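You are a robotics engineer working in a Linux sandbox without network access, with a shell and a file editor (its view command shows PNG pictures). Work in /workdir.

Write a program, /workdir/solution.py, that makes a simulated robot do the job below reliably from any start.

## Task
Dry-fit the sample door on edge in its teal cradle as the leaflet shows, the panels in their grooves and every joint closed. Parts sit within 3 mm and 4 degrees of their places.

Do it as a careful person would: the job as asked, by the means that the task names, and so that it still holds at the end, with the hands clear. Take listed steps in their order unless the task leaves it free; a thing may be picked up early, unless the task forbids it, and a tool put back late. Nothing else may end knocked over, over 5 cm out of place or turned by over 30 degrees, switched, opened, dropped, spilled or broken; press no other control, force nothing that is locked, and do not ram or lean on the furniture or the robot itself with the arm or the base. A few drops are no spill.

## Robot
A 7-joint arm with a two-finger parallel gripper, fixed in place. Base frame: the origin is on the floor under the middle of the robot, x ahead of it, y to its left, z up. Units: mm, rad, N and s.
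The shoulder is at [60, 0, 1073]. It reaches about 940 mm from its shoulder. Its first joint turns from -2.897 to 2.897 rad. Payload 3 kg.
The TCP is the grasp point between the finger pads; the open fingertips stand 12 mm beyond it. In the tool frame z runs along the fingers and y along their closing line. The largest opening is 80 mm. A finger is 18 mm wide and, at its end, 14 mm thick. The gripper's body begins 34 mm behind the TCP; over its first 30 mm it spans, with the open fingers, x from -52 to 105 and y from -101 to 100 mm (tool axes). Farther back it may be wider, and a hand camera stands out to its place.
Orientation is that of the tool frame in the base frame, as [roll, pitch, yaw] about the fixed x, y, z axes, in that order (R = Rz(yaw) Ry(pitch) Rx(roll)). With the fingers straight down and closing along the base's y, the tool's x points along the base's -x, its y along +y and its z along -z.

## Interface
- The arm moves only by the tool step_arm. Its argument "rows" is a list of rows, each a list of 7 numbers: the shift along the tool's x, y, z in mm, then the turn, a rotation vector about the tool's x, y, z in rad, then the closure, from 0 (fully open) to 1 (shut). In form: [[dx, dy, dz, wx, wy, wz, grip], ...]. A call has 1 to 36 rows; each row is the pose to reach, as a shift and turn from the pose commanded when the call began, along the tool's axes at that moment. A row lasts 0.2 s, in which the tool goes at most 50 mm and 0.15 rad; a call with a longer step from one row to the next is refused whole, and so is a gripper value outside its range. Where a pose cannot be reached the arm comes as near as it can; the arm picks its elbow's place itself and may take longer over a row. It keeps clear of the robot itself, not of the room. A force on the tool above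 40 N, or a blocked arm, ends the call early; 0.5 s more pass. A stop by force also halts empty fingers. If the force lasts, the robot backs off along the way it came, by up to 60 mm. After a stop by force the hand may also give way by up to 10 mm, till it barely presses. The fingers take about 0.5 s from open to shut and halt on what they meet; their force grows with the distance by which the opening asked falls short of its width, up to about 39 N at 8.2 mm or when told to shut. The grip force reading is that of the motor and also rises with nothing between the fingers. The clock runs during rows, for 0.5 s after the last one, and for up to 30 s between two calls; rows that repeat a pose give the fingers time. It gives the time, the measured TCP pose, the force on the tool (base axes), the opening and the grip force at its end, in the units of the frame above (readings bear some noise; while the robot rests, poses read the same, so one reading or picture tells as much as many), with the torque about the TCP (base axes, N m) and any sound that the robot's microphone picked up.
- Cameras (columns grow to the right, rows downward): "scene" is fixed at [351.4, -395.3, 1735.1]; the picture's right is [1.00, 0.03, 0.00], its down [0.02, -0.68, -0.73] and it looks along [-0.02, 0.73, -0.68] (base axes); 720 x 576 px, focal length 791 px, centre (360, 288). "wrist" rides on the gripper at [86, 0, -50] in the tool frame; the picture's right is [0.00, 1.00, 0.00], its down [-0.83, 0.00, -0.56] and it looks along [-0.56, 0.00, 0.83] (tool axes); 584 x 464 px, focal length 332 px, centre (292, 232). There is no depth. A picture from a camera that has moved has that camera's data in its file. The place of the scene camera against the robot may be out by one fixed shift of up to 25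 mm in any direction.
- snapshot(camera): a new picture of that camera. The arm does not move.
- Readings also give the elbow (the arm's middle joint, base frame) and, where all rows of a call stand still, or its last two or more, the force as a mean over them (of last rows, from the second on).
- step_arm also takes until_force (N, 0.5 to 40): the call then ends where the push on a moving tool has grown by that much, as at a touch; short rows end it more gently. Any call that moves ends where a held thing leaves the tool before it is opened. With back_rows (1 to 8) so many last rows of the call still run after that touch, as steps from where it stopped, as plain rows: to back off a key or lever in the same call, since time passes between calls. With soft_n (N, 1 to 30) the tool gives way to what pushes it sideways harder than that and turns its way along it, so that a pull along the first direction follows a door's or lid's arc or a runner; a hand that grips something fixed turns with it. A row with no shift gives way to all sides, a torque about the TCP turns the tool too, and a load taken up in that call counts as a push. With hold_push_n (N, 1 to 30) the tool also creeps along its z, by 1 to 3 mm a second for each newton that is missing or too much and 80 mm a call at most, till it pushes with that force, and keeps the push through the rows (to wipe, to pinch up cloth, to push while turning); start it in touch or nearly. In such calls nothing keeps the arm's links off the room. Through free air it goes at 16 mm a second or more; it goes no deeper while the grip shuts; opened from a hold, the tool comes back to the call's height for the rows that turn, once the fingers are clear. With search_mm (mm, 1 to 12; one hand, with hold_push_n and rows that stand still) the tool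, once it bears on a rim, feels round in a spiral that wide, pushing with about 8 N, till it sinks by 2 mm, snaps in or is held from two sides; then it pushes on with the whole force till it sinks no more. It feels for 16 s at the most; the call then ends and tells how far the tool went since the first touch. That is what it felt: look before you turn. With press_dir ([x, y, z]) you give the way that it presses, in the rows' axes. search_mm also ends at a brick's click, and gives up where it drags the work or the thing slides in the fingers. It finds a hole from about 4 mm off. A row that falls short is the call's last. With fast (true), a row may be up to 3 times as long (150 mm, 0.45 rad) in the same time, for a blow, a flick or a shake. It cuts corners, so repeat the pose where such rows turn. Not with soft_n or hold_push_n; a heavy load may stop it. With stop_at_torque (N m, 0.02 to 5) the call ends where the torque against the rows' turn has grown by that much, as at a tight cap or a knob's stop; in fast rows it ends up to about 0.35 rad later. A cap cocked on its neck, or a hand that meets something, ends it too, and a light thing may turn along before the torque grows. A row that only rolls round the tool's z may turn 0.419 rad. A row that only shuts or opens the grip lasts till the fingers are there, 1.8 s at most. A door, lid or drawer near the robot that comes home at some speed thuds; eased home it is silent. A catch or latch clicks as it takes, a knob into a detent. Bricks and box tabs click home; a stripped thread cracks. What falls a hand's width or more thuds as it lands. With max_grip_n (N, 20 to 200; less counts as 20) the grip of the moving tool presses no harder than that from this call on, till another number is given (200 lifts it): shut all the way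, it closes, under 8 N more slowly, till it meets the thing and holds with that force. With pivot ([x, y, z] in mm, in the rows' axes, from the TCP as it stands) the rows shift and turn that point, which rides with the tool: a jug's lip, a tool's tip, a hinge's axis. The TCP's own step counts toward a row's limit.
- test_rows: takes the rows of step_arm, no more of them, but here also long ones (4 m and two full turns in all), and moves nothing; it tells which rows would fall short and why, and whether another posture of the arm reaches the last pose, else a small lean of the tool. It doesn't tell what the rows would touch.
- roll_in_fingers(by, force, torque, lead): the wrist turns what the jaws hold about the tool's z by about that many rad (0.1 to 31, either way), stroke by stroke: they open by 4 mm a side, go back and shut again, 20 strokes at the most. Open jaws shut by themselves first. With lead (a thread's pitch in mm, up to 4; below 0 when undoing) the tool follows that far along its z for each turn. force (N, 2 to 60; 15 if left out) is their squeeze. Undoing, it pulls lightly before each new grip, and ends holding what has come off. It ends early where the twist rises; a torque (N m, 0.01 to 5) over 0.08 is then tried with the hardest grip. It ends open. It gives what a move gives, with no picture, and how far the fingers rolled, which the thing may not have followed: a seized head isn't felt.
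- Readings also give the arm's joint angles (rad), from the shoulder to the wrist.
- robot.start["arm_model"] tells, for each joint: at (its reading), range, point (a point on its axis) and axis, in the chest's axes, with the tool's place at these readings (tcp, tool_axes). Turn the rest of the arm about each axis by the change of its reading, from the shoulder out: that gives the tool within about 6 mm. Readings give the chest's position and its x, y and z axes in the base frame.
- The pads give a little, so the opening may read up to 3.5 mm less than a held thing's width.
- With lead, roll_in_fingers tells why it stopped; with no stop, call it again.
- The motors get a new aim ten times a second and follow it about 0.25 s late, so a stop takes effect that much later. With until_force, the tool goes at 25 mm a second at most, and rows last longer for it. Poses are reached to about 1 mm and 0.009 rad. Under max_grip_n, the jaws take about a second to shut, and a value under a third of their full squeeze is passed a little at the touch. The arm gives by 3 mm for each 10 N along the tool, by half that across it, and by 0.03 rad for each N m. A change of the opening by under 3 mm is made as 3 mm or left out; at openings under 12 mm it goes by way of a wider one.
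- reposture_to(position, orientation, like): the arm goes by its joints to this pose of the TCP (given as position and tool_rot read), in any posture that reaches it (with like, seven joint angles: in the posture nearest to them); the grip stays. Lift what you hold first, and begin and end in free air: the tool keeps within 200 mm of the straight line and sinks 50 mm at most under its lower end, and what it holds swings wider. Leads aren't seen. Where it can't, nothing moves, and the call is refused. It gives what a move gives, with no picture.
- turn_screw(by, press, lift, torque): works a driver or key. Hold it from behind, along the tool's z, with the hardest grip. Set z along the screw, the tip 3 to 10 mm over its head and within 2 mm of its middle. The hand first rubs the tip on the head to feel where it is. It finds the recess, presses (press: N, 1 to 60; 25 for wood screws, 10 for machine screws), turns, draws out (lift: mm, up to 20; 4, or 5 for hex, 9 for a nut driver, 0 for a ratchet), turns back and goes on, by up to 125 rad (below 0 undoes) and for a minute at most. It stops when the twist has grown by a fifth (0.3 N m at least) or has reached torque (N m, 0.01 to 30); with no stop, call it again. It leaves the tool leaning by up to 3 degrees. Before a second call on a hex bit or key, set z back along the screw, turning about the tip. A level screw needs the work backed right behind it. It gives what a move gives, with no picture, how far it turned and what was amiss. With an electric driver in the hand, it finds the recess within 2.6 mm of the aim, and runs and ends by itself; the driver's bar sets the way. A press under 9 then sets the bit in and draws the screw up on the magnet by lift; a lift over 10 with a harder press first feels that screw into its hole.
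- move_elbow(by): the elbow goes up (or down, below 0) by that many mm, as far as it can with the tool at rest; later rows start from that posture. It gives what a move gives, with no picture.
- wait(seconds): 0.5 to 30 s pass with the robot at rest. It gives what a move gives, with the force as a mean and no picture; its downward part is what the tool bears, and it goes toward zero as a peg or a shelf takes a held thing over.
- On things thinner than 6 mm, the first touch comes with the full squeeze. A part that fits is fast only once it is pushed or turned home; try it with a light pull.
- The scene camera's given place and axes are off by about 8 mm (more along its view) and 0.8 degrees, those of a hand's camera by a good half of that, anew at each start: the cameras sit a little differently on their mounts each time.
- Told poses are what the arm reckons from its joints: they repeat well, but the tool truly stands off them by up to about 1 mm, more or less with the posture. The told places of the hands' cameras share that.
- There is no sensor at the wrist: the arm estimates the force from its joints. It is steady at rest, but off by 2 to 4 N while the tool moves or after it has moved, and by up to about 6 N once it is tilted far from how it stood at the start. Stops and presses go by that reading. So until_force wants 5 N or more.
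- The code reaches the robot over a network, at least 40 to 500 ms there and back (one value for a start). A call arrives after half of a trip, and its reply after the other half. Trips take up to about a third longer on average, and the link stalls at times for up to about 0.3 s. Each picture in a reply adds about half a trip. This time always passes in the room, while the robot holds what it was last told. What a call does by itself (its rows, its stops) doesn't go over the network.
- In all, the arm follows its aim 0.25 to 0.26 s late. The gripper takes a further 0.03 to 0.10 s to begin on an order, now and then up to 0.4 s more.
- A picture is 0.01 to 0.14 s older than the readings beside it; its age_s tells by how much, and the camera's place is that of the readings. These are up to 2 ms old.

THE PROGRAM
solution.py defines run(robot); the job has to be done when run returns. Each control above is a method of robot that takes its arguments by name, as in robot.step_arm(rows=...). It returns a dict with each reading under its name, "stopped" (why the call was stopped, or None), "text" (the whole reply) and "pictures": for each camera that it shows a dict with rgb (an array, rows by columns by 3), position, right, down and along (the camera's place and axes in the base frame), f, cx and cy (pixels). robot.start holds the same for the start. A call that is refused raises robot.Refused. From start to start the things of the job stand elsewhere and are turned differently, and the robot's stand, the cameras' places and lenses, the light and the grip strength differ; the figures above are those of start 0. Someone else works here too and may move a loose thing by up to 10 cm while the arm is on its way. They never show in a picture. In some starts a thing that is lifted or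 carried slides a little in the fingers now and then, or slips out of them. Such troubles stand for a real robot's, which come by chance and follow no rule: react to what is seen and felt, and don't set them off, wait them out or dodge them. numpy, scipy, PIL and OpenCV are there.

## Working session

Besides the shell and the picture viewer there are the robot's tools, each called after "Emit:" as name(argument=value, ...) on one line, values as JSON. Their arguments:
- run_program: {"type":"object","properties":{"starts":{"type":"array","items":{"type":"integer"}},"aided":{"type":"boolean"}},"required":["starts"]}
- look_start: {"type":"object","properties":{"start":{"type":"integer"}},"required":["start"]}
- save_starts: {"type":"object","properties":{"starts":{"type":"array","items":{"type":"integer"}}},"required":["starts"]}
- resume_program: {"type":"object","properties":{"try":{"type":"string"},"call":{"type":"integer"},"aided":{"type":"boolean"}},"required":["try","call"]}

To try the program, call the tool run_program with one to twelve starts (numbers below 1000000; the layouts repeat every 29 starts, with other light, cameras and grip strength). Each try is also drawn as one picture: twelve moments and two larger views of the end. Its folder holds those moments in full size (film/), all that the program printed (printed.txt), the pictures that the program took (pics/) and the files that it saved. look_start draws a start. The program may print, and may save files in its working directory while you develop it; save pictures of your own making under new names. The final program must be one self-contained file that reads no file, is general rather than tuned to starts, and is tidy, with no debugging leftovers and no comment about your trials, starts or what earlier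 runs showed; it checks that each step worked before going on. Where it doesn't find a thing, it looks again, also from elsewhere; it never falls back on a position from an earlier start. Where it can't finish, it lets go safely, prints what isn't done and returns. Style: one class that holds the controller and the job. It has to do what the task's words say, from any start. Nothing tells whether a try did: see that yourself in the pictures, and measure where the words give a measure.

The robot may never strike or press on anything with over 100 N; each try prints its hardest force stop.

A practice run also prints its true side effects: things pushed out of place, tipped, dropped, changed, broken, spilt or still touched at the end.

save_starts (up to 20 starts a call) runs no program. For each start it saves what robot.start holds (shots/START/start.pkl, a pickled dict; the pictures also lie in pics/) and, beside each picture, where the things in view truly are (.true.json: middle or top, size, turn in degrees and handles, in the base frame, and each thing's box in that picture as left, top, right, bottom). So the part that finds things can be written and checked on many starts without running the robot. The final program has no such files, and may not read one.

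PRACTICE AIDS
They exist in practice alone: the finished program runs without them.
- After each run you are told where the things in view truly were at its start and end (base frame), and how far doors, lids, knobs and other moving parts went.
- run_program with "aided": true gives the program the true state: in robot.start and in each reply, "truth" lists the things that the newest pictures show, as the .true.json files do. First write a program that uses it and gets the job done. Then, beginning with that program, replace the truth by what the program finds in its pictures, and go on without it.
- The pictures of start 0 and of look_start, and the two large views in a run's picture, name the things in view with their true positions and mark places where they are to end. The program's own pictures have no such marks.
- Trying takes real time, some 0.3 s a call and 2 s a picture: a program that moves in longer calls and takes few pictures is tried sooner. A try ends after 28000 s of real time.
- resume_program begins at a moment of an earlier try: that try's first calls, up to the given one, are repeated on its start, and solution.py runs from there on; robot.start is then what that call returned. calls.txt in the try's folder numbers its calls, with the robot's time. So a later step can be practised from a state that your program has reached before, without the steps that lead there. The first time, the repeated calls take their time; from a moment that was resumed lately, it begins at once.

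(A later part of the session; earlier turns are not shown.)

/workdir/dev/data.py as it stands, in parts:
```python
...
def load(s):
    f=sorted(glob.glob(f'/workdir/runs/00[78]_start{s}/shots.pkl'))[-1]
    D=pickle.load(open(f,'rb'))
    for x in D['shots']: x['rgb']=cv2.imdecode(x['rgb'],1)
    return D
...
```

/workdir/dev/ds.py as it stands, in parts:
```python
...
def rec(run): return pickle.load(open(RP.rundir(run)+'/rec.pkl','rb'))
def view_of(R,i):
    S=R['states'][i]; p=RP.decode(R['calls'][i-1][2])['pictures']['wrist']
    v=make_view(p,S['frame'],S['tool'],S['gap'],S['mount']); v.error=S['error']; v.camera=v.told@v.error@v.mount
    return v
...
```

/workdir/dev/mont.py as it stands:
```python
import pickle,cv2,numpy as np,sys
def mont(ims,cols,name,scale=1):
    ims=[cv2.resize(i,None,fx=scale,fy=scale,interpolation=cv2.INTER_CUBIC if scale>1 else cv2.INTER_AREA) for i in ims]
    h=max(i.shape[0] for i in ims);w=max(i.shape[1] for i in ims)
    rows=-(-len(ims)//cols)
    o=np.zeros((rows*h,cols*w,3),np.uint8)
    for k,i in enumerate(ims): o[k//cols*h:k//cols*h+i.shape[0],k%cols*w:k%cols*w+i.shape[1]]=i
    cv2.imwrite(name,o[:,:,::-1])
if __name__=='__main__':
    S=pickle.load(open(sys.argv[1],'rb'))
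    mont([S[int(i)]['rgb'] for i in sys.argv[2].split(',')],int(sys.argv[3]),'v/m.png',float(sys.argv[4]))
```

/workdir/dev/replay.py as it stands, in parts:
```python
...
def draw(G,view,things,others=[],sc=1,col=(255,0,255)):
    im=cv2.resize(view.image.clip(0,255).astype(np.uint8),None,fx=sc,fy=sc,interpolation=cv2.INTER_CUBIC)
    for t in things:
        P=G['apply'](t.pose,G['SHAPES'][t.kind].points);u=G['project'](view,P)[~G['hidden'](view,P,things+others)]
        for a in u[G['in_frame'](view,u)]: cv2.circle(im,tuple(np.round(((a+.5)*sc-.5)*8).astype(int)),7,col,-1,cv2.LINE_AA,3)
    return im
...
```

```bash
cd /workdir/dev; for f in lib.py ds.py kinsim.py t5.py tl2.py lostlib.py showl.py mkrep.py ovs.py cj.py heard.py ed.py; do echo "#### $f"; cat $f; done; ls ../runs | tail -30; ls ..
```

```text
#### lib.py
import sys,os,time,glob
os.environ.setdefault('OMP_NUM_THREADS','1')
sys.path.insert(0,'/workdir/dev')
for f in sorted(glob.glob('/workdir/dev/p[0-9]_*.py')): exec(compile(open(f).read(),f,'exec'))
from data import *
np.set_printoptions(suppress=True,linewidth=200,precision=2)
def draw(view,things,others=[],sc=1,col=(255,0,255)):
    im=cv2.resize(view.image.clip(0,255).astype(np.uint8),None,fx=sc,fy=sc,interpolation=cv2.INTER_CUBIC)
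    for t in things:
        P=apply(t.pose,SHAPES[t.kind].points);u=project(view,P)[~hidden(view,P,things+others)]
        for a in u[in_frame(view,u)]: cv2.circle(im,tuple(np.round(((a+.5)*sc-.5)*8).astype(int)),6,col,-1,cv2.LINE_AA,3)
    return im
def calib(D):
    V=[make_view(x,np.eye(4),x['tool']) for x in D['shots'][:5]]
    m=mount_from_pads(V)
    V=[make_view(x,np.eye(4),x['tool'],80,m) for x in D['shots'][:5]]
    sc,k=find_cradle(V[0],[60,0],732)
    kit=body('kit',k,[20,20,10,.01,.01,3])
    fit(V[:1],[kit],[],[10,7,5,3]);fit(V,[kit],[],[12,9,6])
    fit(V,[kit],[],[6,5,4,3,2,1.5,1.5],True,True)
    W=[make_view(x,kit.pose,inv(kit.pose)@x['tool'],80,V[0].mount) for x in D['shots']]
    for w in W: fit([w],[body('kit',np.eye(4),FIXED)],[],[5,3,2,1.5],True)
    return kit.pose,W
def truth(D,kit):
    out=[]
    for x in D['truth']:
        if x['name'] in('door stile','end rail','mid rail','door panel'):
            out.append((x['name'],apply(inv(kit),x['centre']),(x['yaw']-np.degrees(np.arctan2(kit[1,0],kit[0,0]))+180)%360-180,x['tilt']))
    return out
def cviews(s):
    D=load(s); c=pickle.load(open(f'/workdir/dev/cache/c{s}.pkl','rb')); k=c['kit']
    W=[make_view(x,k,inv(k)@x['tool'],80,c['mount']) for x in D['shots']]
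    for w,e in zip(W,c['err']): w.error=e; w.camera=w.told@e@w.mount
    return D,k,W
#### ds.py
from lib import *
import replay as RP, copy, re, lib
lib.log=lambda *a:0
def rec(run): return pickle.load(open(RP.rundir(run)+'/rec.pkl','rb'))
def view_of(R,i):
    S=R['states'][i]; p=RP.decode(R['calls'][i-1][2])['pictures']['wrist']
    v=make_view(p,S['frame'],S['tool'],S['gap'],S['mount']); v.error=S['error']; v.camera=v.told@v.error@v.mount
    return v
def truth_of(R,i,frame):
    t=R['calls'][i-1][2].get('truth') or []; t=t['things'] if isinstance(t,dict) else t
    return truth(dict(truth=t),frame)
def fitter(R,i):
    S=copy.deepcopy(R['states'][i]); f=DoorFitter.__new__(DoorFitter)
    f.__dict__.update(DoorFitter(SimpleNamespace(start=R['start'])).__dict__)
    j=i-1
    while isinstance(R['calls'][j][2],str) or 'position' not in R['calls'][j][2]: j-=1
    f.reading=R['calls'][j][2]
    for k in 'frame mount parts held errand gripped in_hand aim bias closure'.split(): setattr(f,k,S.get(k))
    f.fixtures=[KIT,TABLE]+S['leaflet']
    for p in f.parts:
        if p.step: p.step=next(s for s in LEAFLET if s.name==p.step.name)
    return f
def runs(*pre): return [os.path.basename(d) for a in pre for d in sorted(glob.glob(f'/workdir/runs/{a}*'))]
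#### kinsim.py
from lib import *
import copy
LY=pickle.load(open('cache/layouts.pkl','rb'))
OUT=[]
def log(*a):
    if a[0] in('pick','drag','MISHAP'): OUT.append(f"{a[0]}:{a[1] if a[0]=='MISHAP' else a[1][:3]}"+(f'{a[2]:.1f}' if a[0]=='pick' else f'{(a[3]-a[2]).round()}{a[4][1]:.0f}' if a[0]=='drag' else ''))
    if a[0]=='END': OUT.append(str(a[1]))
import lib; lib.log=log; lib.print=lambda *a,**k:0
class Sim(DoorFitter):
    def __init__(s,lay):
        kit,B,L,arm,q0=copy.deepcopy(LY[lay])
        s.arm=arm; s.frame=kit; s.q=q0; s.T=forward(arm,q0[None])[0][0]; s.aim=s.T; s.bias=np.eye(4); s.closure=0; s.g=80
        s.fixtures=[KIT,TABLE,L]; s.parts=B; s.go_to=None; s.held=None; s.reading={'stopped':None,'grip_force':0,'force':0}; s.n=0
    tool=property(lambda s:inv(s.frame)@s.T); joints=property(lambda s:s.q); gap=property(lambda s:s.g)
    def find_kit(s): s.go_to_look(*SURVEY[-1])
    def survey(s): pass
    def look(s): return None
    def hover(s,plan):
        s.set_fingers(80); s.travel(shift(z=HOVER)@plan.part.pose@plan.grasp.pose,plan.start); s.set_fingers(plan.grasp.opening)
    def check_hold(s): return True
    def inspect(s):
        s.g=80; s.go_to_look(*FRONT)
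        for p in s.parts: p.step=next((t for t in LEAFLET if in_place(p,t)),None)
        return True
    def note(s):
        s.aim=s.T
        if s.held: s.held.pose=s.tool@s.in_hand
    def glide(s,goal,pace=25,touch=None):
        q=s.q[None]
        T0=s.T; tw=to_twist(inv(T0)@s.frame@goal)
        for k in (.25,.5,.75,1):
            q,ok=solve_joints(s.arm,T0@from_twist(tw*k),q,20,.1)
        if not ok[0]: OUT.append('SHORT')
        s.q=q[0]; s.T=s.frame@goal; s.note(); return touch==7
    def swing(s,j,splits=0): s.n+=1; s.q=j; s.T=forward(s.arm,j[None])[0][0]; s.note()
    def set_fingers(s,o): s.g=o if o else s.w
    def pick(s,plan): s.w=plan.grasp.width; super().pick(plan)
    def lower(s,pose): s.glide(s.tool_for(pose)); return 0
if __name__=='__main__':
  for lay in map(int,sys.argv[1:]) if len(sys.argv)>1 else range(29):
    OUT.clear(); t=time.time(); f=Sim(lay)
    f.go_to_look(*SURVEY[-1])
    try: f.work()
    except Mishap as m: OUT.append('FAIL')
    print(lay,round(time.time()-t),f.n,' '.join(OUT).replace('pick:',''),flush=True)
#### t5.py
from lib import *
def tpose(t): return shift(*t[1])@turn(z=t[2])@turn(x=t[3])
out={}
for s in ALL:
    D,k,W=cviews(s); T=truth(D,k); t0=time.time()
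    V=W[:5]
    F=find_parts(V,[KIT]); L=find_leaflet(V,[KIT]+F)
    o=''
    for b in F:
        t=min(T,key=lambda t:np.linalg.norm(t[1]-b.pose[:3,3])); e=inv(tpose(t))@b.pose
        ok=(t[0]==b.kind and (b.kind=='mid rail' or e[0,0]>0)) if 'rail' in b.kind else (t[3]==180)==(b.kind=='top stile')
        o+=f' {b.kind[:3]}{"" if ok else "!!!"} {b.support:.2f}/{np.linalg.norm(e[:3,3]):.1f}'
    l=[x for x in D['truth'] if 'leaflet' in x['name']]
    print(s,len(F),o,'| leaf',round(L.support,2),L.pose[:3,3],np.degrees(np.arctan2(L.pose[1,0],L.pose[0,0])).round(1),[(apply(inv(k),x['centre'])[:2]-[0,99],round(x['yaw']-np.degrees(np.arctan2(k[1,0],k[0,0])))) for x in l],round(time.time()-t0,1),flush=True)
    out[s]=(k,[(b.kind,b.pose) for b in F+[L]])
pickle.dump(out,open('cache/parts.pkl','wb'))
#### tl2.py
from lostlib import *
for n in map(int,sys.argv[1:]):
    c,R,V=case(n); S0=R['states'][c['ids'][0]]; t=time.time()
    P=copy.deepcopy(S0['parts']); fitted=[p for p in P if in_door(p)]; last=[p for p in P if not in_door(p)]
    F=find_parts(V[:5],fitted,last,.55); F+=find_parts(V,fitted+F,last,.6,True); k=len(F)
    for least in (.52,.45): F+=find_parts(V,fitted+F,last,least,True)
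    name_parts(V,F,fitted)
    s=''
    for j,f in enumerate(F):
        d,tr=min([(np.linalg.norm(f.pose[:3,3]-t_[1]),t_) for t_ in c['truth'] if f.kind.split()[-1] in t_[0]]+[(999,None)],key=lambda a:a[0])
        if c['truth'] and (d>3 or 'rail' in f.kind and tr[0]!=f.kind) or j>=k or 'stile' in f.kind and not upright(f): s+=f" | {f.kind}{f.pose[:3,3].round()} z{f.pose[:3,2].round(1)} d{d:.0f} s{f.support:.2f} {tr and tr[0]}"
    print(n,c['kind'],len(fitted)+len(F),f'{time.time()-t:.0f}s',s,flush=True)
    pickle.dump(fitted+F,open(f'cache/found{n}.pkl','wb'))
#### lostlib.py
from ds import *
from mont import mont
CASES=pickle.load(open('cache/lost.pkl','rb'))
def case(n):
    fn=f'cache/lost{n}.pkl'
    if not os.path.exists(fn):
        c=CASES[n]; R=rec(c['run'])
        pickle.dump(dict(states={i:R['states'][i] for i in c['ids']},calls={i-1:R['calls'][i-1] for i in c['ids']},start={k:v for k,v in R['start'].items() if k!='pictures'},
            last=next(r for n_,k,r in R['calls'][:c['ids'][-1]][::-1] if not isinstance(r,str) and 'position' in r)),open(fn,'wb'))
    R=pickle.load(open(fn,'rb')); c=CASES[n]
    return c,R,[view_of(R,i) for i in c['ids']]
def crop(v,p,im=None,half=110,size=250):
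    u=project(v,[p])[0]; d=apply(inv(v.camera),p)[2]; h=half*v.focal/d
    im=v.image.clip(0,255).astype(np.uint8) if im is None else im; s=im.shape[1]/v.image.shape[1]
    M=np.array([[size/2/h/s,0,size/2-u[0]*size/2/h],[0,size/2/h/s,size/2-u[1]*size/2/h]])
    return cv2.warpAffine(im,M,(size,size),flags=cv2.INTER_AREA)
def label(im,t): return cv2.putText(np.ascontiguousarray(im),str(t),(3,14),0,.5,(255,255,0))
def known_of(c,R):
    S=R['states'][c['ids'][-1]]; S0=R['states'][c['ids'][0]]
    P=[p for p in S0['parts'] if not c['truth'] or any(np.linalg.norm(p.pose[:3,3]-t[1])<5 for t in c['truth'])]
    return copy.deepcopy(P),S['leaflet']
#### showl.py
from lostlib import *
out=[]
for n in map(int,sys.argv[1].split(',')):
    c,R,V=case(n); F=pickle.load(open(f'cache/found{n}.pkl','rb'))
    print(n,[(f.kind,f.pose[:3,3].round().tolist(),round(getattr(f,'support',0),2)) for f in F]); print('   ',[(t[0],t[1].round().tolist()) for t in c['truth']])
    for k in map(int,sys.argv[2].split(',')): out.append(label(draw(V[k],F,[KIT]),n))
mont(out,int(sys.argv[3]),'/workdir/v/m.png',float(sys.argv[4]))
#### mkrep.py
# mkrep.py RUN from to : a solution.py that repeats these recorded calls, with a scene picture after each
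import sys,pickle
import replay as RP
R=pickle.load(open(RP.rundir(sys.argv[1])+'/rec.pkl','rb'))['calls']
C=[(n,k) for n,k,r in R[int(sys.argv[2])-1:int(sys.argv[3])] if n!='snapshot']
open('../solution.py','w').write(f'''CALLS={C!r}
def run(robot):
    robot.snapshot(camera="scene")
    for n,k in CALLS:
        r=getattr(robot,n)(**k); print(n,r["position"],r["force"],r["stopped"],r.get("sound"),[l for l in r["text"].splitlines() if "sound" in l or "hear" in l])
        robot.snapshot(camera="scene"); robot.snapshot(camera="wrist")
''')
#### ovs.py
# overlay of the recorded beliefs on given looks: ovs.py RUN ids cols scale
from ds import *
from mont import mont
R=rec(sys.argv[1]); out=[]
for i in map(int,sys.argv[2].split(',')):
    S=R['states'][i]; out.append(draw(view_of(R,i),S['parts'],[KIT],1))
    print(i,S['where'],[(t[0],t[1].round(),round(t[2]),t[3]) for t in truth_of(R,i,S['frame']) if 'rail' in t[0]])
mont(out,int(sys.argv[3]),'/workdir/v/m.png',float(sys.argv[4]))
#### cj.py
from replay import *
R=pickle.load(open(rundir(sys.argv[1])+'/rec.pkl','rb'))
for i in range(int(sys.argv[2]),int(sys.argv[3])+1):
    n,k,r=R['calls'][i-1]
    if n=='snapshot': print(i,'snap'); continue
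    a=(np.round(k['position']),np.round(k['like'],2)) if n=='reposture_to' else np.round(k['rows'][-1],2) if 'rows' in k else k
    print(i,n[:4],a,'->',r[:60] if isinstance(r,str) else (np.round(r['position']),np.round(r['joint angles'],2),r['time_s'],r['finger_gap'],(r['stopped'] or '')[:150]))
#### heard.py
from ds import *
for run in runs(*sys.argv[1:]):
    try: R=rec(run)
    except Exception: continue
    L=open(RP.rundir(run)+'/log.txt').read().splitlines()
    drops=[int(l.split()[0]) for l in L if 'DROPPED' in l or 'slipped' in l]
    for i,(n,k,r) in enumerate(R['calls']):
        if not isinstance(r,str) and 'heard' in r['text'] and not any(-2<=i+1-d<=2 for d in drops): print(run,i+1,n,r['text'].split('heard')[1][:20].replace('\n',' '),r.get('finger_gap'))
#### ed.py
def rep(f,a,b):
    s=open(f).read(); assert s.count(a)==1,(f,a,s.count(a)); open(f,'w').write(s.replace(a,b))
def between(f,a,b,new):
    s=open(f).read(); i=s.index(a); j=s.index(b,i); open(f,'w').write(s[:i]+new+s[j:])
017_start4
017_start5
017_start6
017_start8
018_start0
018_start1
018_start11
018_start14
018_start19
018_start2
018_start21
018_start22
018_start28
018_start4
018_start8
018_start9
019_start100
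019_start101
019_start102
019_start103
019_start104
019_start105
019_start106
019_start107
019_start108
019_start109
019_start110
019_start111
020_start110
021_start110
dev
pics
runs
shots
solution.py
start0
tools_truth.py
v
```

```bash
cd /workdir/dev; grep -H "slipped" ../runs/*/log.txt | sed 's/..\/runs\///' ; ls ../runs | cut -c1-3 | uniq -c | tr '\n' ' '; cat ../runs/019_start100/log.txt | cut -c1-220 | head -40
```

```text
014_start20/log.txt:41 MISHAP the top stile slipped out of the fingers
014_start26/log.txt:90 MISHAP the end rail slipped out of the fingers
016_start1/log.txt:89 MISHAP the panel slipped out of the fingers
016_start13/log.txt:70 MISHAP the end rail slipped out of the fingers
016_start13/log.txt:398 MISHAP the panel slipped out of the fingers
016_start18/log.txt:21 MISHAP the bottom stile slipped out of the fingers
016_start18/log.txt:203 MISHAP the panel slipped out of the fingers
016_start26/log.txt:189 MISHAP the mid rail slipped out of the fingers
016_start26/log.txt:318 MISHAP the end rail slipped out of the fingers
016_start9/log.txt:916 MISHAP the top stile slipped out of the fingers
017_start2/log.txt:306 MISHAP the top stile slipped out of the fingers
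017_start20/log.txt:112 MISHAP the end rail slipped out of the fingers
017_start20/log.txt:252 MISHAP the mid rail slipped out of the fingers
017_start6/log.txt:42 MISHAP the top stile slipped out of the fingers
018_start1/log.txt:19 MISHAP the bottom stile slipped out of the fingers
018_start2/log.txt:308 MISHAP the top stile slipped out of the fingers
018_start9/log.txt:189 MISHAP the panel slipped out of the fingers
019_start100/log.txt:19 MISHAP the bottom stile slipped out of the fingers
019_start104/log.txt:45 MISHAP the top stile slipped out of the fingers
019_start104/log.txt:227 MISHAP the mid rail slipped out of the fingers
019_start105/log.txt:43 MISHAP the top stile slipped out of the fingers
019_start105/log.txt:195 MISHAP the end rail slipped out of the fingers
019_start105/log.txt:223 MISHAP the end rail slipped out of the fingers
      1 002       1 005       1 006       2 007      12 008       1 009       1 010       1 011       1 012       1 013       8 014       1 015      12 016      12 017      12 018      12 019       1 020       1 021 10 kit [0.8 5819] [0.84 -1.8 2.2 -0.04 -0.01 -0.1] lea[-6 181 -11]0.76
10 stock [pan[310 -60 65]0.78 pan[311 51 64]0.70 top[0 110 22]0.87 bot[-24 -114 23]0.80 mid[-346 11 9]0.83 end[-266 -129 9]0.79 end[-205 115 10]0.79]
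10 STEP bottom stile
10 pick bottom stile 0 41 [-24 -114.1 22.7] [0 0 4.5 180 0 0]
13 hover bottom stile 0.92 [0.13 -0.12 0.2 0.1 -0.04 0] [-23.9 -114.2 22.9]
17 gap 18.9 31.1 [-0.4 -0.3 1.2]
19 MISHAP the bottom stile slipped out of the fingers
44 stock [pan[310 -60 65]0.77 pan[311 51 64]0.71 top[0 110 22]0.86 mid[-346 11 9]0.83 end[-266 -129 9]0.77 end[-134 -106 13]0.59]
44 STEP bottom stile
44 MISHAP no bottom stile is to be seen
67 stock [pan[310 -60 64]0.78 pan[311 51 64]0.71 top[0 111 21]0.86 mid[-346 11 9]0.83 end[-266 -129 9]0.78 end[-134 -106 13]0.58]
67 STEP bottom stile
67 MISHAP no bottom stile is to be seen
90 stock [pan[311 -60 65]0.75 pan[311 51 64]0.71 top[0 110 21]0.85 mid[-346 11 9]0.83 end[-266 -129 9]0.76 end[-134 -106 13]0.59]
90 STEP bottom stile
90 MISHAP no bottom stile is to be seen
113 stock [pan[310 -60 64]0.77 pan[311 50 64]0.70 top[0 110 22]0.86 mid[-346 11 9]0.83 end[-266 -129 9]0.77 end[-134 -106 13]0.58]
113 STEP bottom stile
113 MISHAP no bottom stile is to be seen
136 stock [pan[311 -60 64]0.77 pan[311 51 64]0.70 top[0 111 22]0.86 mid[-346 11 9]0.83 end[-266 -129 9]0.77 end[-134 -106 13]0.58]
136 STEP bottom stile
136 MISHAP no bottom stile is to be seen
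159 stock [pan[311 -60 64]0.77 pan[311 51 64]0.70 top[0 110 23]0.88 mid[-346 11 9]0.83 end[-266 -129 9]0.78 end[-134 -106 13]0.59]
159 STEP bottom stile
159 MISHAP no bottom stile is to be seen
182 stock [pan[310 -60 64]0.78 pan[311 51 64]0.70 top[0 110 23]0.88 mid[-346 11 9]0.84 end[-266 -129 9]0.77 end[-134 -106 13]0.59]
182 STEP bottom stile
182 MISHAP no bottom stile is to be seen
205 stock [pan[311 -60 64]0.77 pan[311 51 64]0.71 top[0 110 21]0.85 mid[-346 11 9]0.83 end[-266 -129 9]0.78 end[-134 -106 13]0.58]
205 STEP bottom stile
205 MISHAP no bottom stile is to be seen
213 REFUSED reposture_to it found no way there; nothing moved
230 stock [pan[311 -60 64]0.76 pan[311 51 64]0.71 top[0 110 21]0.85 mid[-346 11 9]0.83 end[-266 -129 9]0.77 end[-134 -106 13]0.59]
230 END bottom stile, left end rail, left panel, mid rail, right end rail, right panel, top stile 9
```

```bash
cd /workdir/dev; python - <<'P'
import glob,re,numpy as np
for pre in ['017','018','019']:
  m=[]
  for f in sorted(glob.glob(f'../runs/{pre}*/log.txt')):
    l=next((l for l in open(f) if ' stock ' in l),'')
    s=[(float(b),a) for a,b in re.findall(r'(\w+)\[[^\]\[]*\](\d\.\d\d)',l)]
    if s: m.append((len(s),)+min(s))
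  print(pre,m)
P
python - <<'P'
import sys; sys.path.insert(0,'/workdir/dev')
import pickle,numpy as np
C=pickle.load(open('/workdir/dev/cache/lost.pkl','rb'))
for i,c in enumerate(C): print(i,c['run'],c['kind'],len(c['ids']),end=' | ')
P
time python showl.py 49 0,1,3,4,5,8 3 0.8
```

```text
017 [(7, 0.67, 'end'), (7, 0.64, 'pan'), (7, 0.48, 'end'), (7, 0.63, 'end'), (7, 0.59, 'bot'), (7, 0.76, 'end'), (7, 0.72, 'end'), (7, 0.81, 'end'), (7, 0.61, 'pan'), (7, 0.55, 'end'), (7, 0.75, 'bot'), (7, 0.65, 'end')]
018 [(7, 0.66, 'pan'), (7, 0.6, 'pan'), (7, 0.64, 'end'), (7, 0.65, 'end'), (7, 0.48, 'end'), (7, 0.64, 'end'), (7, 0.67, 'pan'), (7, 0.75, 'end'), (7, 0.73, 'end'), (7, 0.6, 'pan'), (7, 0.67, 'end'), (7, 0.66, 'end')]
019 [(7, 0.7, 'pan'), (7, 0.67, 'end'), (7, 0.71, 'end'), (7, 0.82, 'end'), (7, 0.62, 'end'), (7, 0.72, 'end'), (7, 0.69, 'pan'), (7, 0.66, 'end'), (7, 0.57, 'pan'), (7, 0.57, 'pan'), (7, 0.74, 'pan'), (7, 0.69, 'end')]
0 016_start1 panel 5 | 1 016_start13 end rail 5 | 2 016_start18 bottom stile 5 | 3 016_start18 panel 5 | 4 016_start26 mid rail 5 | 5 016_start26 end rail 10 | 6 017_start2 top stile 5 | 7 017_start20 end rail 5 | 8 017_start20 mid rail 5 | 9 017_start6 top stile 5 | 10 018_start0 end rail 10 | 11 018_start0 panel 10 | 12 018_start0 top stile 10 | 13 018_start1 bottom stile 10 | 14 018_start1 panel 10 | 15 018_start1 end rail 10 | 16 018_start1 top stile 10 | 17 018_start11 end rail 5 | 18 018_start11 panel 5 | 19 018_start11 top stile 5 | 20 018_start14 end rail 5 | 21 018_start14 panel 5 | 22 018_start14 top stile 10 | 23 018_start19 panel 5 | 24 018_start19 mid rail 5 | 25 018_start19 end rail 5 | 26 018_start19 top stile 5 | 27 018_start2 end rail 5 | 28 018_start2 mid rail 5 | 29 018_start2 panel 5 | 30 018_start2 top stile 5 | 31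 018_start2 top stile 5 | 32 018_start21 mid rail 5 | 33 018_start21 panel 5 | 34 018_start21 top stile 5 | 35 018_start22 end rail 5 | 36 018_start22 panel 5 | 37 018_start22 top stile 5 | 38 018_start28 panel 5 | 39 018_start4 panel 5 | 40 018_start4 end rail 5 | 41 018_start4 top stile 5 | 42 018_start8 end rail 5 | 43 018_start8 panel 5 | 44 018_start8 top stile 5 | 45 018_start9 end rail 10 | 46 018_start9 panel 10 | 47 018_start9 panel 5 | 48 018_start9 top stile 5 | 49 019_start100 bottom stile 10 | 50 019_start104 top stile 5 | 51 019_start104 mid rail 5 | 52 019_start105 top stile 5 | 53 019_start105 end rail 5 | 54 019_start105 end rail 5 | 49 [('panel', [310.0, -60.0, 65.0], np.float64(0.77)), ('panel', [311.0, 51.0, 64.0], np.float64(0.71)), ('top stile', [0.0, 110.0, 22.0], np.float64(0.86)), ('mid rail', [-346.0, 11.0, 9.0], np.float64(0.83)), ('end rail', [-266.0, -129.0, 9.0], np.float64(0.77)), ('end rail', [-134.0, -106.0, 13.0], np.float64(0.59))]
    []
real	0m0.780s
user	0m0.692s
sys	0m0.053s
```

View /workdir/v/m.png

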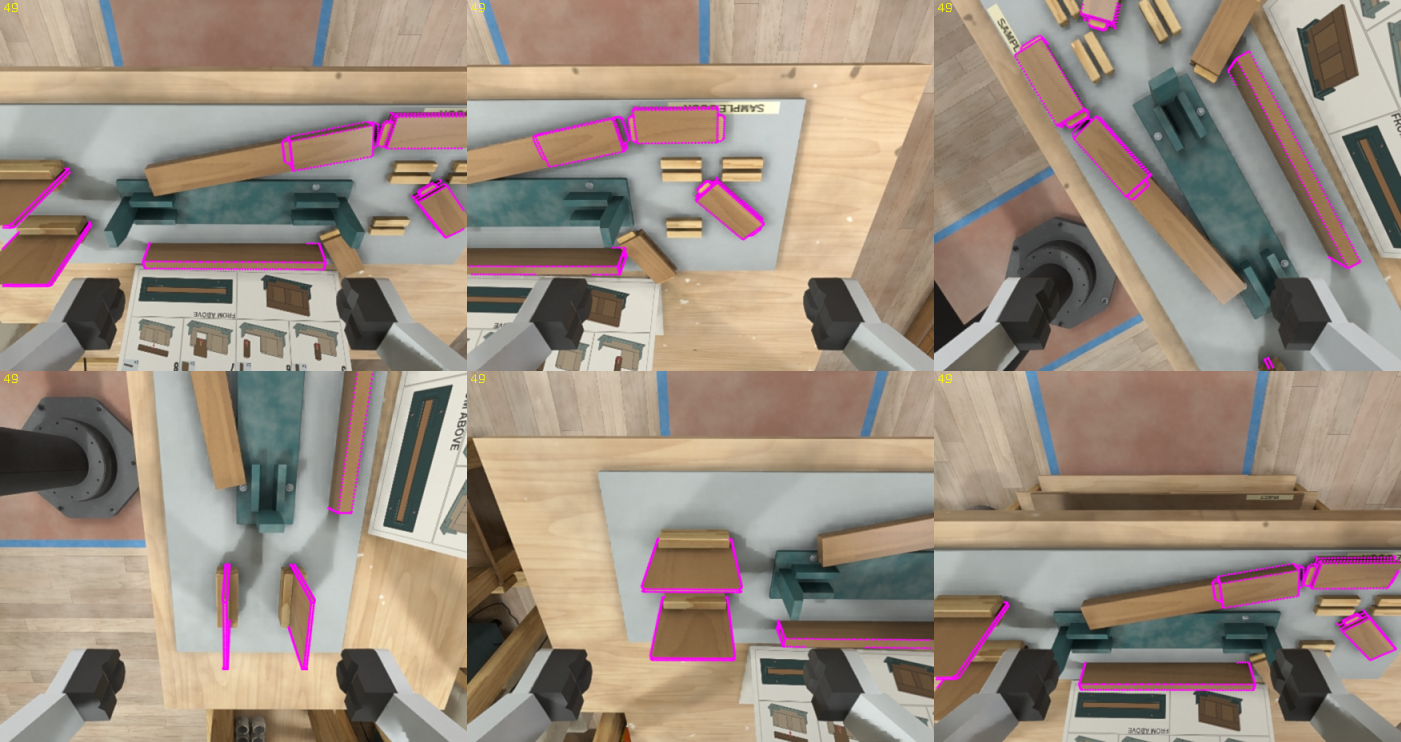

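```bash
cd /workdir/dev; grep -n "hover mid\|no longer\|pick mid" ../runs/019_start10[23]/log.txt | cut -c1-200; python - <<'P'
from ds import *
from mont import mont
out=[]
for run in ['019_start102','019_start103']:
    R=rec(run)
    for l in open(f'../runs/{run}/log.txt'):
        if ' hover mid' in l and float(l.split()[4])<0.45:
            i=int(l.split()[0]); S=R['states'][i]; out.append(draw(view_of(R,i),S['parts'],[KIT],1))
mont(out,2,'/workdir/v/m.png',1.0)
P
```

```text
../runs/019_start102/log.txt:47:127 pick mid rail 4.2 72 [-336.2 -13.4 9.7] [-0 -9 15 -64.8 -72 -64.8]
../runs/019_start102/log.txt:48:130 hover mid rail 0.74 [-0.14 -0.2 -0.25 0.56 0.09 -0.23] [-336.5 -13.3 9.9]
../runs/019_start102/log.txt:57:152 pick mid rail 0.83 72 [0 -118 9.5] [0 -6.5 40 -100.8 100.8 41.8]
../runs/019_start102/log.txt:58:155 hover mid rail 0.3 [-1.2 -0.12 0.51 0.22 0.04 -0.03] [1.2 -118.5 9.6]
../runs/019_start102/log.txt:59:155 MISHAP the mid rail is no longer where it was
../runs/019_start102/log.txt:65:168 pick mid rail 0.83 72 [7.3 -118.6 10.2] [0 6.5 -40 35.2 -35.2 84.9]
../runs/019_start102/log.txt:66:172 hover mid rail 0.82 [0.27 -0.32 0.06 0.08 -0.05 0.33] [7.1 -118.6 9.9]
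../runs/019_start102/log.txt:76:194 pick mid rail 0 41 [55 0 110] [0 0 37 180 0 0]
../runs/019_start102/log.txt:77:196 hover mid rail 0.79 [0.51 0.52 0.34 0.01 -0.16 0.26] [55.5 0.52 110.4]
../runs/019_start103/log.txt:47:126 pick mid rail 3.2 72 [-244.9 141.3 9.5] [0 -9 0 -73.7 66.3 73.7]
../runs/019_start103/log.txt:48:130 hover mid rail 0.76 [0.05 -0.94 -0.21 0.17 0.11 -0.18] [-245.1 141.2 10.4]
../runs/019_start103/log.txt:57:152 pick mid rail 0.83 72 [0 -118 9.5] [0 -6.5 -40 -35.2 -35.2 -84.9]
../runs/019_start103/log.txt:58:156 hover mid rail 0.35 [3.8 0.02 -0.22 0.25 -0 0.28] [3.8 -118.2 9.5]
../runs/019_start103/log.txt:59:156 MISHAP the mid rail is no longer where it was
../runs/019_start103/log.txt:65:170 pick mid rail 0.83 72 [-7.1 -118.1 9.8] [0 -6.5 -40 -35.2 -35.2 -84.9]
../runs/019_start103/log.txt:66:174 hover mid rail 0.86 [0.13 0.26 0.03 -0.26 0.05 0.09] [-7 -118 9.6]
../runs/019_start103/log.txt:76:196 pick mid rail 0 41 [54.6 0 110] [0 0 37 180 0 0]
../runs/019_start103/log.txt:77:198 hover mid rail 0.77 [0.02 -0.32 0.32 -0.07 -0.22 -0.16] [54.6 0.32 110.3]
```

View /workdir/v/m.png

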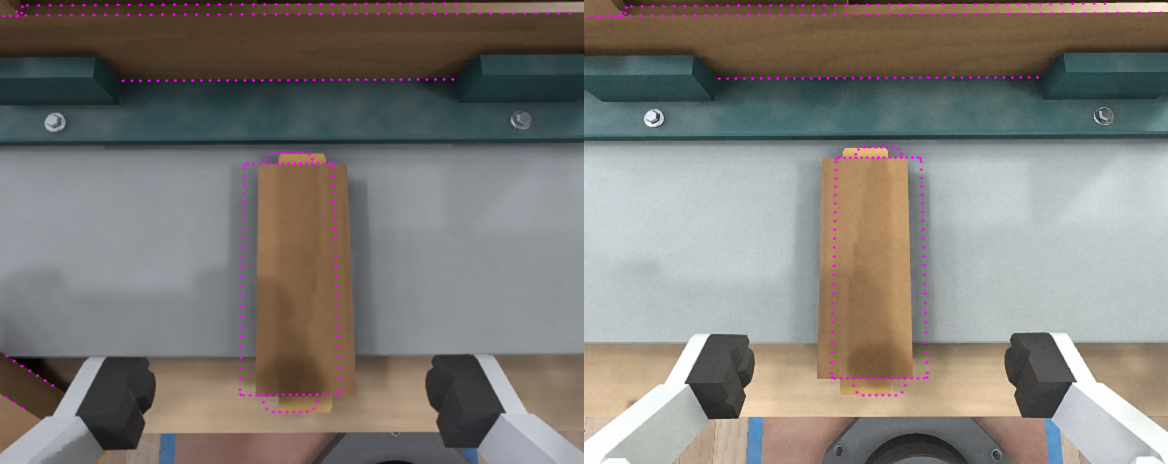

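```bash
cd /workdir/dev; sed -n 47,57p ../runs/019_start102/log.txt | cut -c1-200; python cj.py 019_start102 131 150 | cut -c1-260; python ovs.py 019_start102 $(grep " hold mid" ../runs/019_start102/log.txt | head -2 | cut -d' ' -f1 | tr '\n' ',' | sed 's/,$//') 2 1.0
```

```text
127 pick mid rail 4.2 72 [-336.2 -13.4 9.7] [-0 -9 15 -64.8 -72 -64.8]
130 hover mid rail 0.74 [-0.14 -0.2 -0.25 0.56 0.09 -0.23] [-336.5 -13.3 9.9]
134 gap 44.9 32.1 [0.6 1.4 0.7]
141 hold mid rail 0.43 [-1.2 -0.56 -0.02 -0.29 -0.53 -0.11] [0.86 -115.5 49.4]
144 hold mid rail 0.45 [-1.2 0.01 0.38 -0.27 -0.44 -0.15] [-0.35 -118.5 18.7]
146 lower [-0.55 0.07 -0.13] [-1.3 -0.3 0.3] True
152 inspect end rail 0.72 [-137.9 0.05 110] 0.04 True
152 inspect panel 0.76 [-69.4 -0.04 109.5] 0.01 True
152 inspect bottom stile 0.79 [-0.06 0.3 32.5] 0.05 True
152 STEP mid rail
152 pick mid rail 0.83 72 [0 -118 9.5] [0 -6.5 40 -100.8 100.8 41.8]
131 step [0.  0.  0.  0.  0.  0.  0.1] -> (array([646., 560., 820.]), array([ 0.77,  1.2 ,  0.01,  0.83, -0.09,  1.04, -0.78]), 217.7, 72.0, '')
132 step [ 0.32  3.3  34.23 -0.    0.01  0.    0.1 ] -> (array([647., 560., 786.]), array([ 0.77,  1.3 ,  0.01,  0.72, -0.1 ,  1.05, -0.77]), 218.8, 72.0, '')
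133 step [-0.14  3.68 34.81 -0.   -0.   -0.    0.1 ] -> (array([647., 560., 751.]), array([ 0.78,  1.43,  0.01,  0.56, -0.1 ,  1.07, -0.78]), 221.1, 72.0, '')
134 step [0. 0. 0. 0. 0. 0. 1.] -> (array([647., 560., 751.]), array([ 0.78,  1.44,  0.01,  0.56, -0.09,  1.08, -0.78]), 222.8, 44.9, '')
135 step [  0.16  -4.21 -39.78  -0.    -0.     0.     1.  ] -> (array([647., 560., 790.]), array([ 0.77,  1.28,  0.01,  0.74, -0.1 ,  1.05, -0.77]), 224.6, 44.6, '')
136 step [  0.28  -7.47 -70.61  -0.    -0.     0.     1.  ] -> (array([647., 560., 861.]), array([ 0.8 ,  1.14, -0.04,  0.82, -0.04,  1.11, -0.8 ]), 225.9, 44.6, '')
137 repo (array([ 516.,  224., 1114.]), array([ 0.4 , -0.15,  0.05,  2.12,  0.01,  1.17,  0.45])) -> (array([ 516.,  224., 1115.]), array([ 0.46, -0.15, -0.  ,  2.13, -0.  ,  1.16,  0.46]), 229.3, 44.6, '')
138 repo (array([527., 239., 861.]), array([ 0.42,  0.28,  0.05,  2.31, -0.02,  0.55,  0.49])) -> (array([527., 240., 861.]), array([ 0.46,  0.28,  0.02,  2.32, -0.01,  0.54,  0.48]), 230.9, 44.6, '')
139 step [-0.08  0.   70.57  0.    0.   -0.    1.  ] -> (array([527., 239., 791.]), array([ 0.46,  0.45,  0.01,  2.29, -0.02,  0.39,  0.48]), 232.1, 44.6, '')
140 snap
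141 snap
142 step [ 2.18  0.68 31.25  0.01  0.01  0.    1.  ] -> (array([524., 240., 760.]), array([ 0.44,  0.53,  0.03,  2.27, -0.05,  0.35,  0.52]), 234.5, 44.6, '')
143 snap
144 snap
145 step [-0.5  -0.68 -0.62 -0.   -0.    0.    1.  ] -> (array([525., 239., 761.]), array([ 0.44,  0.53,  0.03,  2.27, -0.05,  0.35,  0.51]), 235.8, 44.6, '')
146 step [-0.14  0.08 16.17  0.    0.    0.    1.  ] -> (array([525., 240., 751.]), array([ 0.44,  0.56,  0.02,  2.26, -0.06,  0.34,  0.52]), 238.1, 44.4, "stopped in row 8: the force on the tool changed by as much as was asked; the commanded pose now lies on 
147 step [0.   0.   0.   0.   0.   0.   0.26] -> (array([525., 240., 751.]), array([ 0.44,  0.56,  0.02,  2.26, -0.06,  0.34,  0.52]), 239.3, 59.5, '')
148 step [  0.4   -0.21 -45.    -0.     0.     0.     0.26] -> (array([525., 239., 796.]), array([ 0.43,  0.44,  0.04,  2.3 , -0.04,  0.42,  0.5 ]), 240.9, 59.5, '')
149 step [0. 0. 0. 0. 0. 0. 0.] -> (array([525., 239., 796.]), array([ 0.43,  0.44,  0.04,  2.29, -0.04,  0.42,  0.5 ]), 242.1, 79.9, '')
150 step [  0.57  -0.31 -65.19  -0.     0.     0.     0.  ] -> (array([524., 239., 862.]), array([ 0.42,  0.28,  0.05,  2.32, -0.02,  0.56,  0.49]), 243.3, 79.9, '')
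141 check_hold []
144 check_hold []
```

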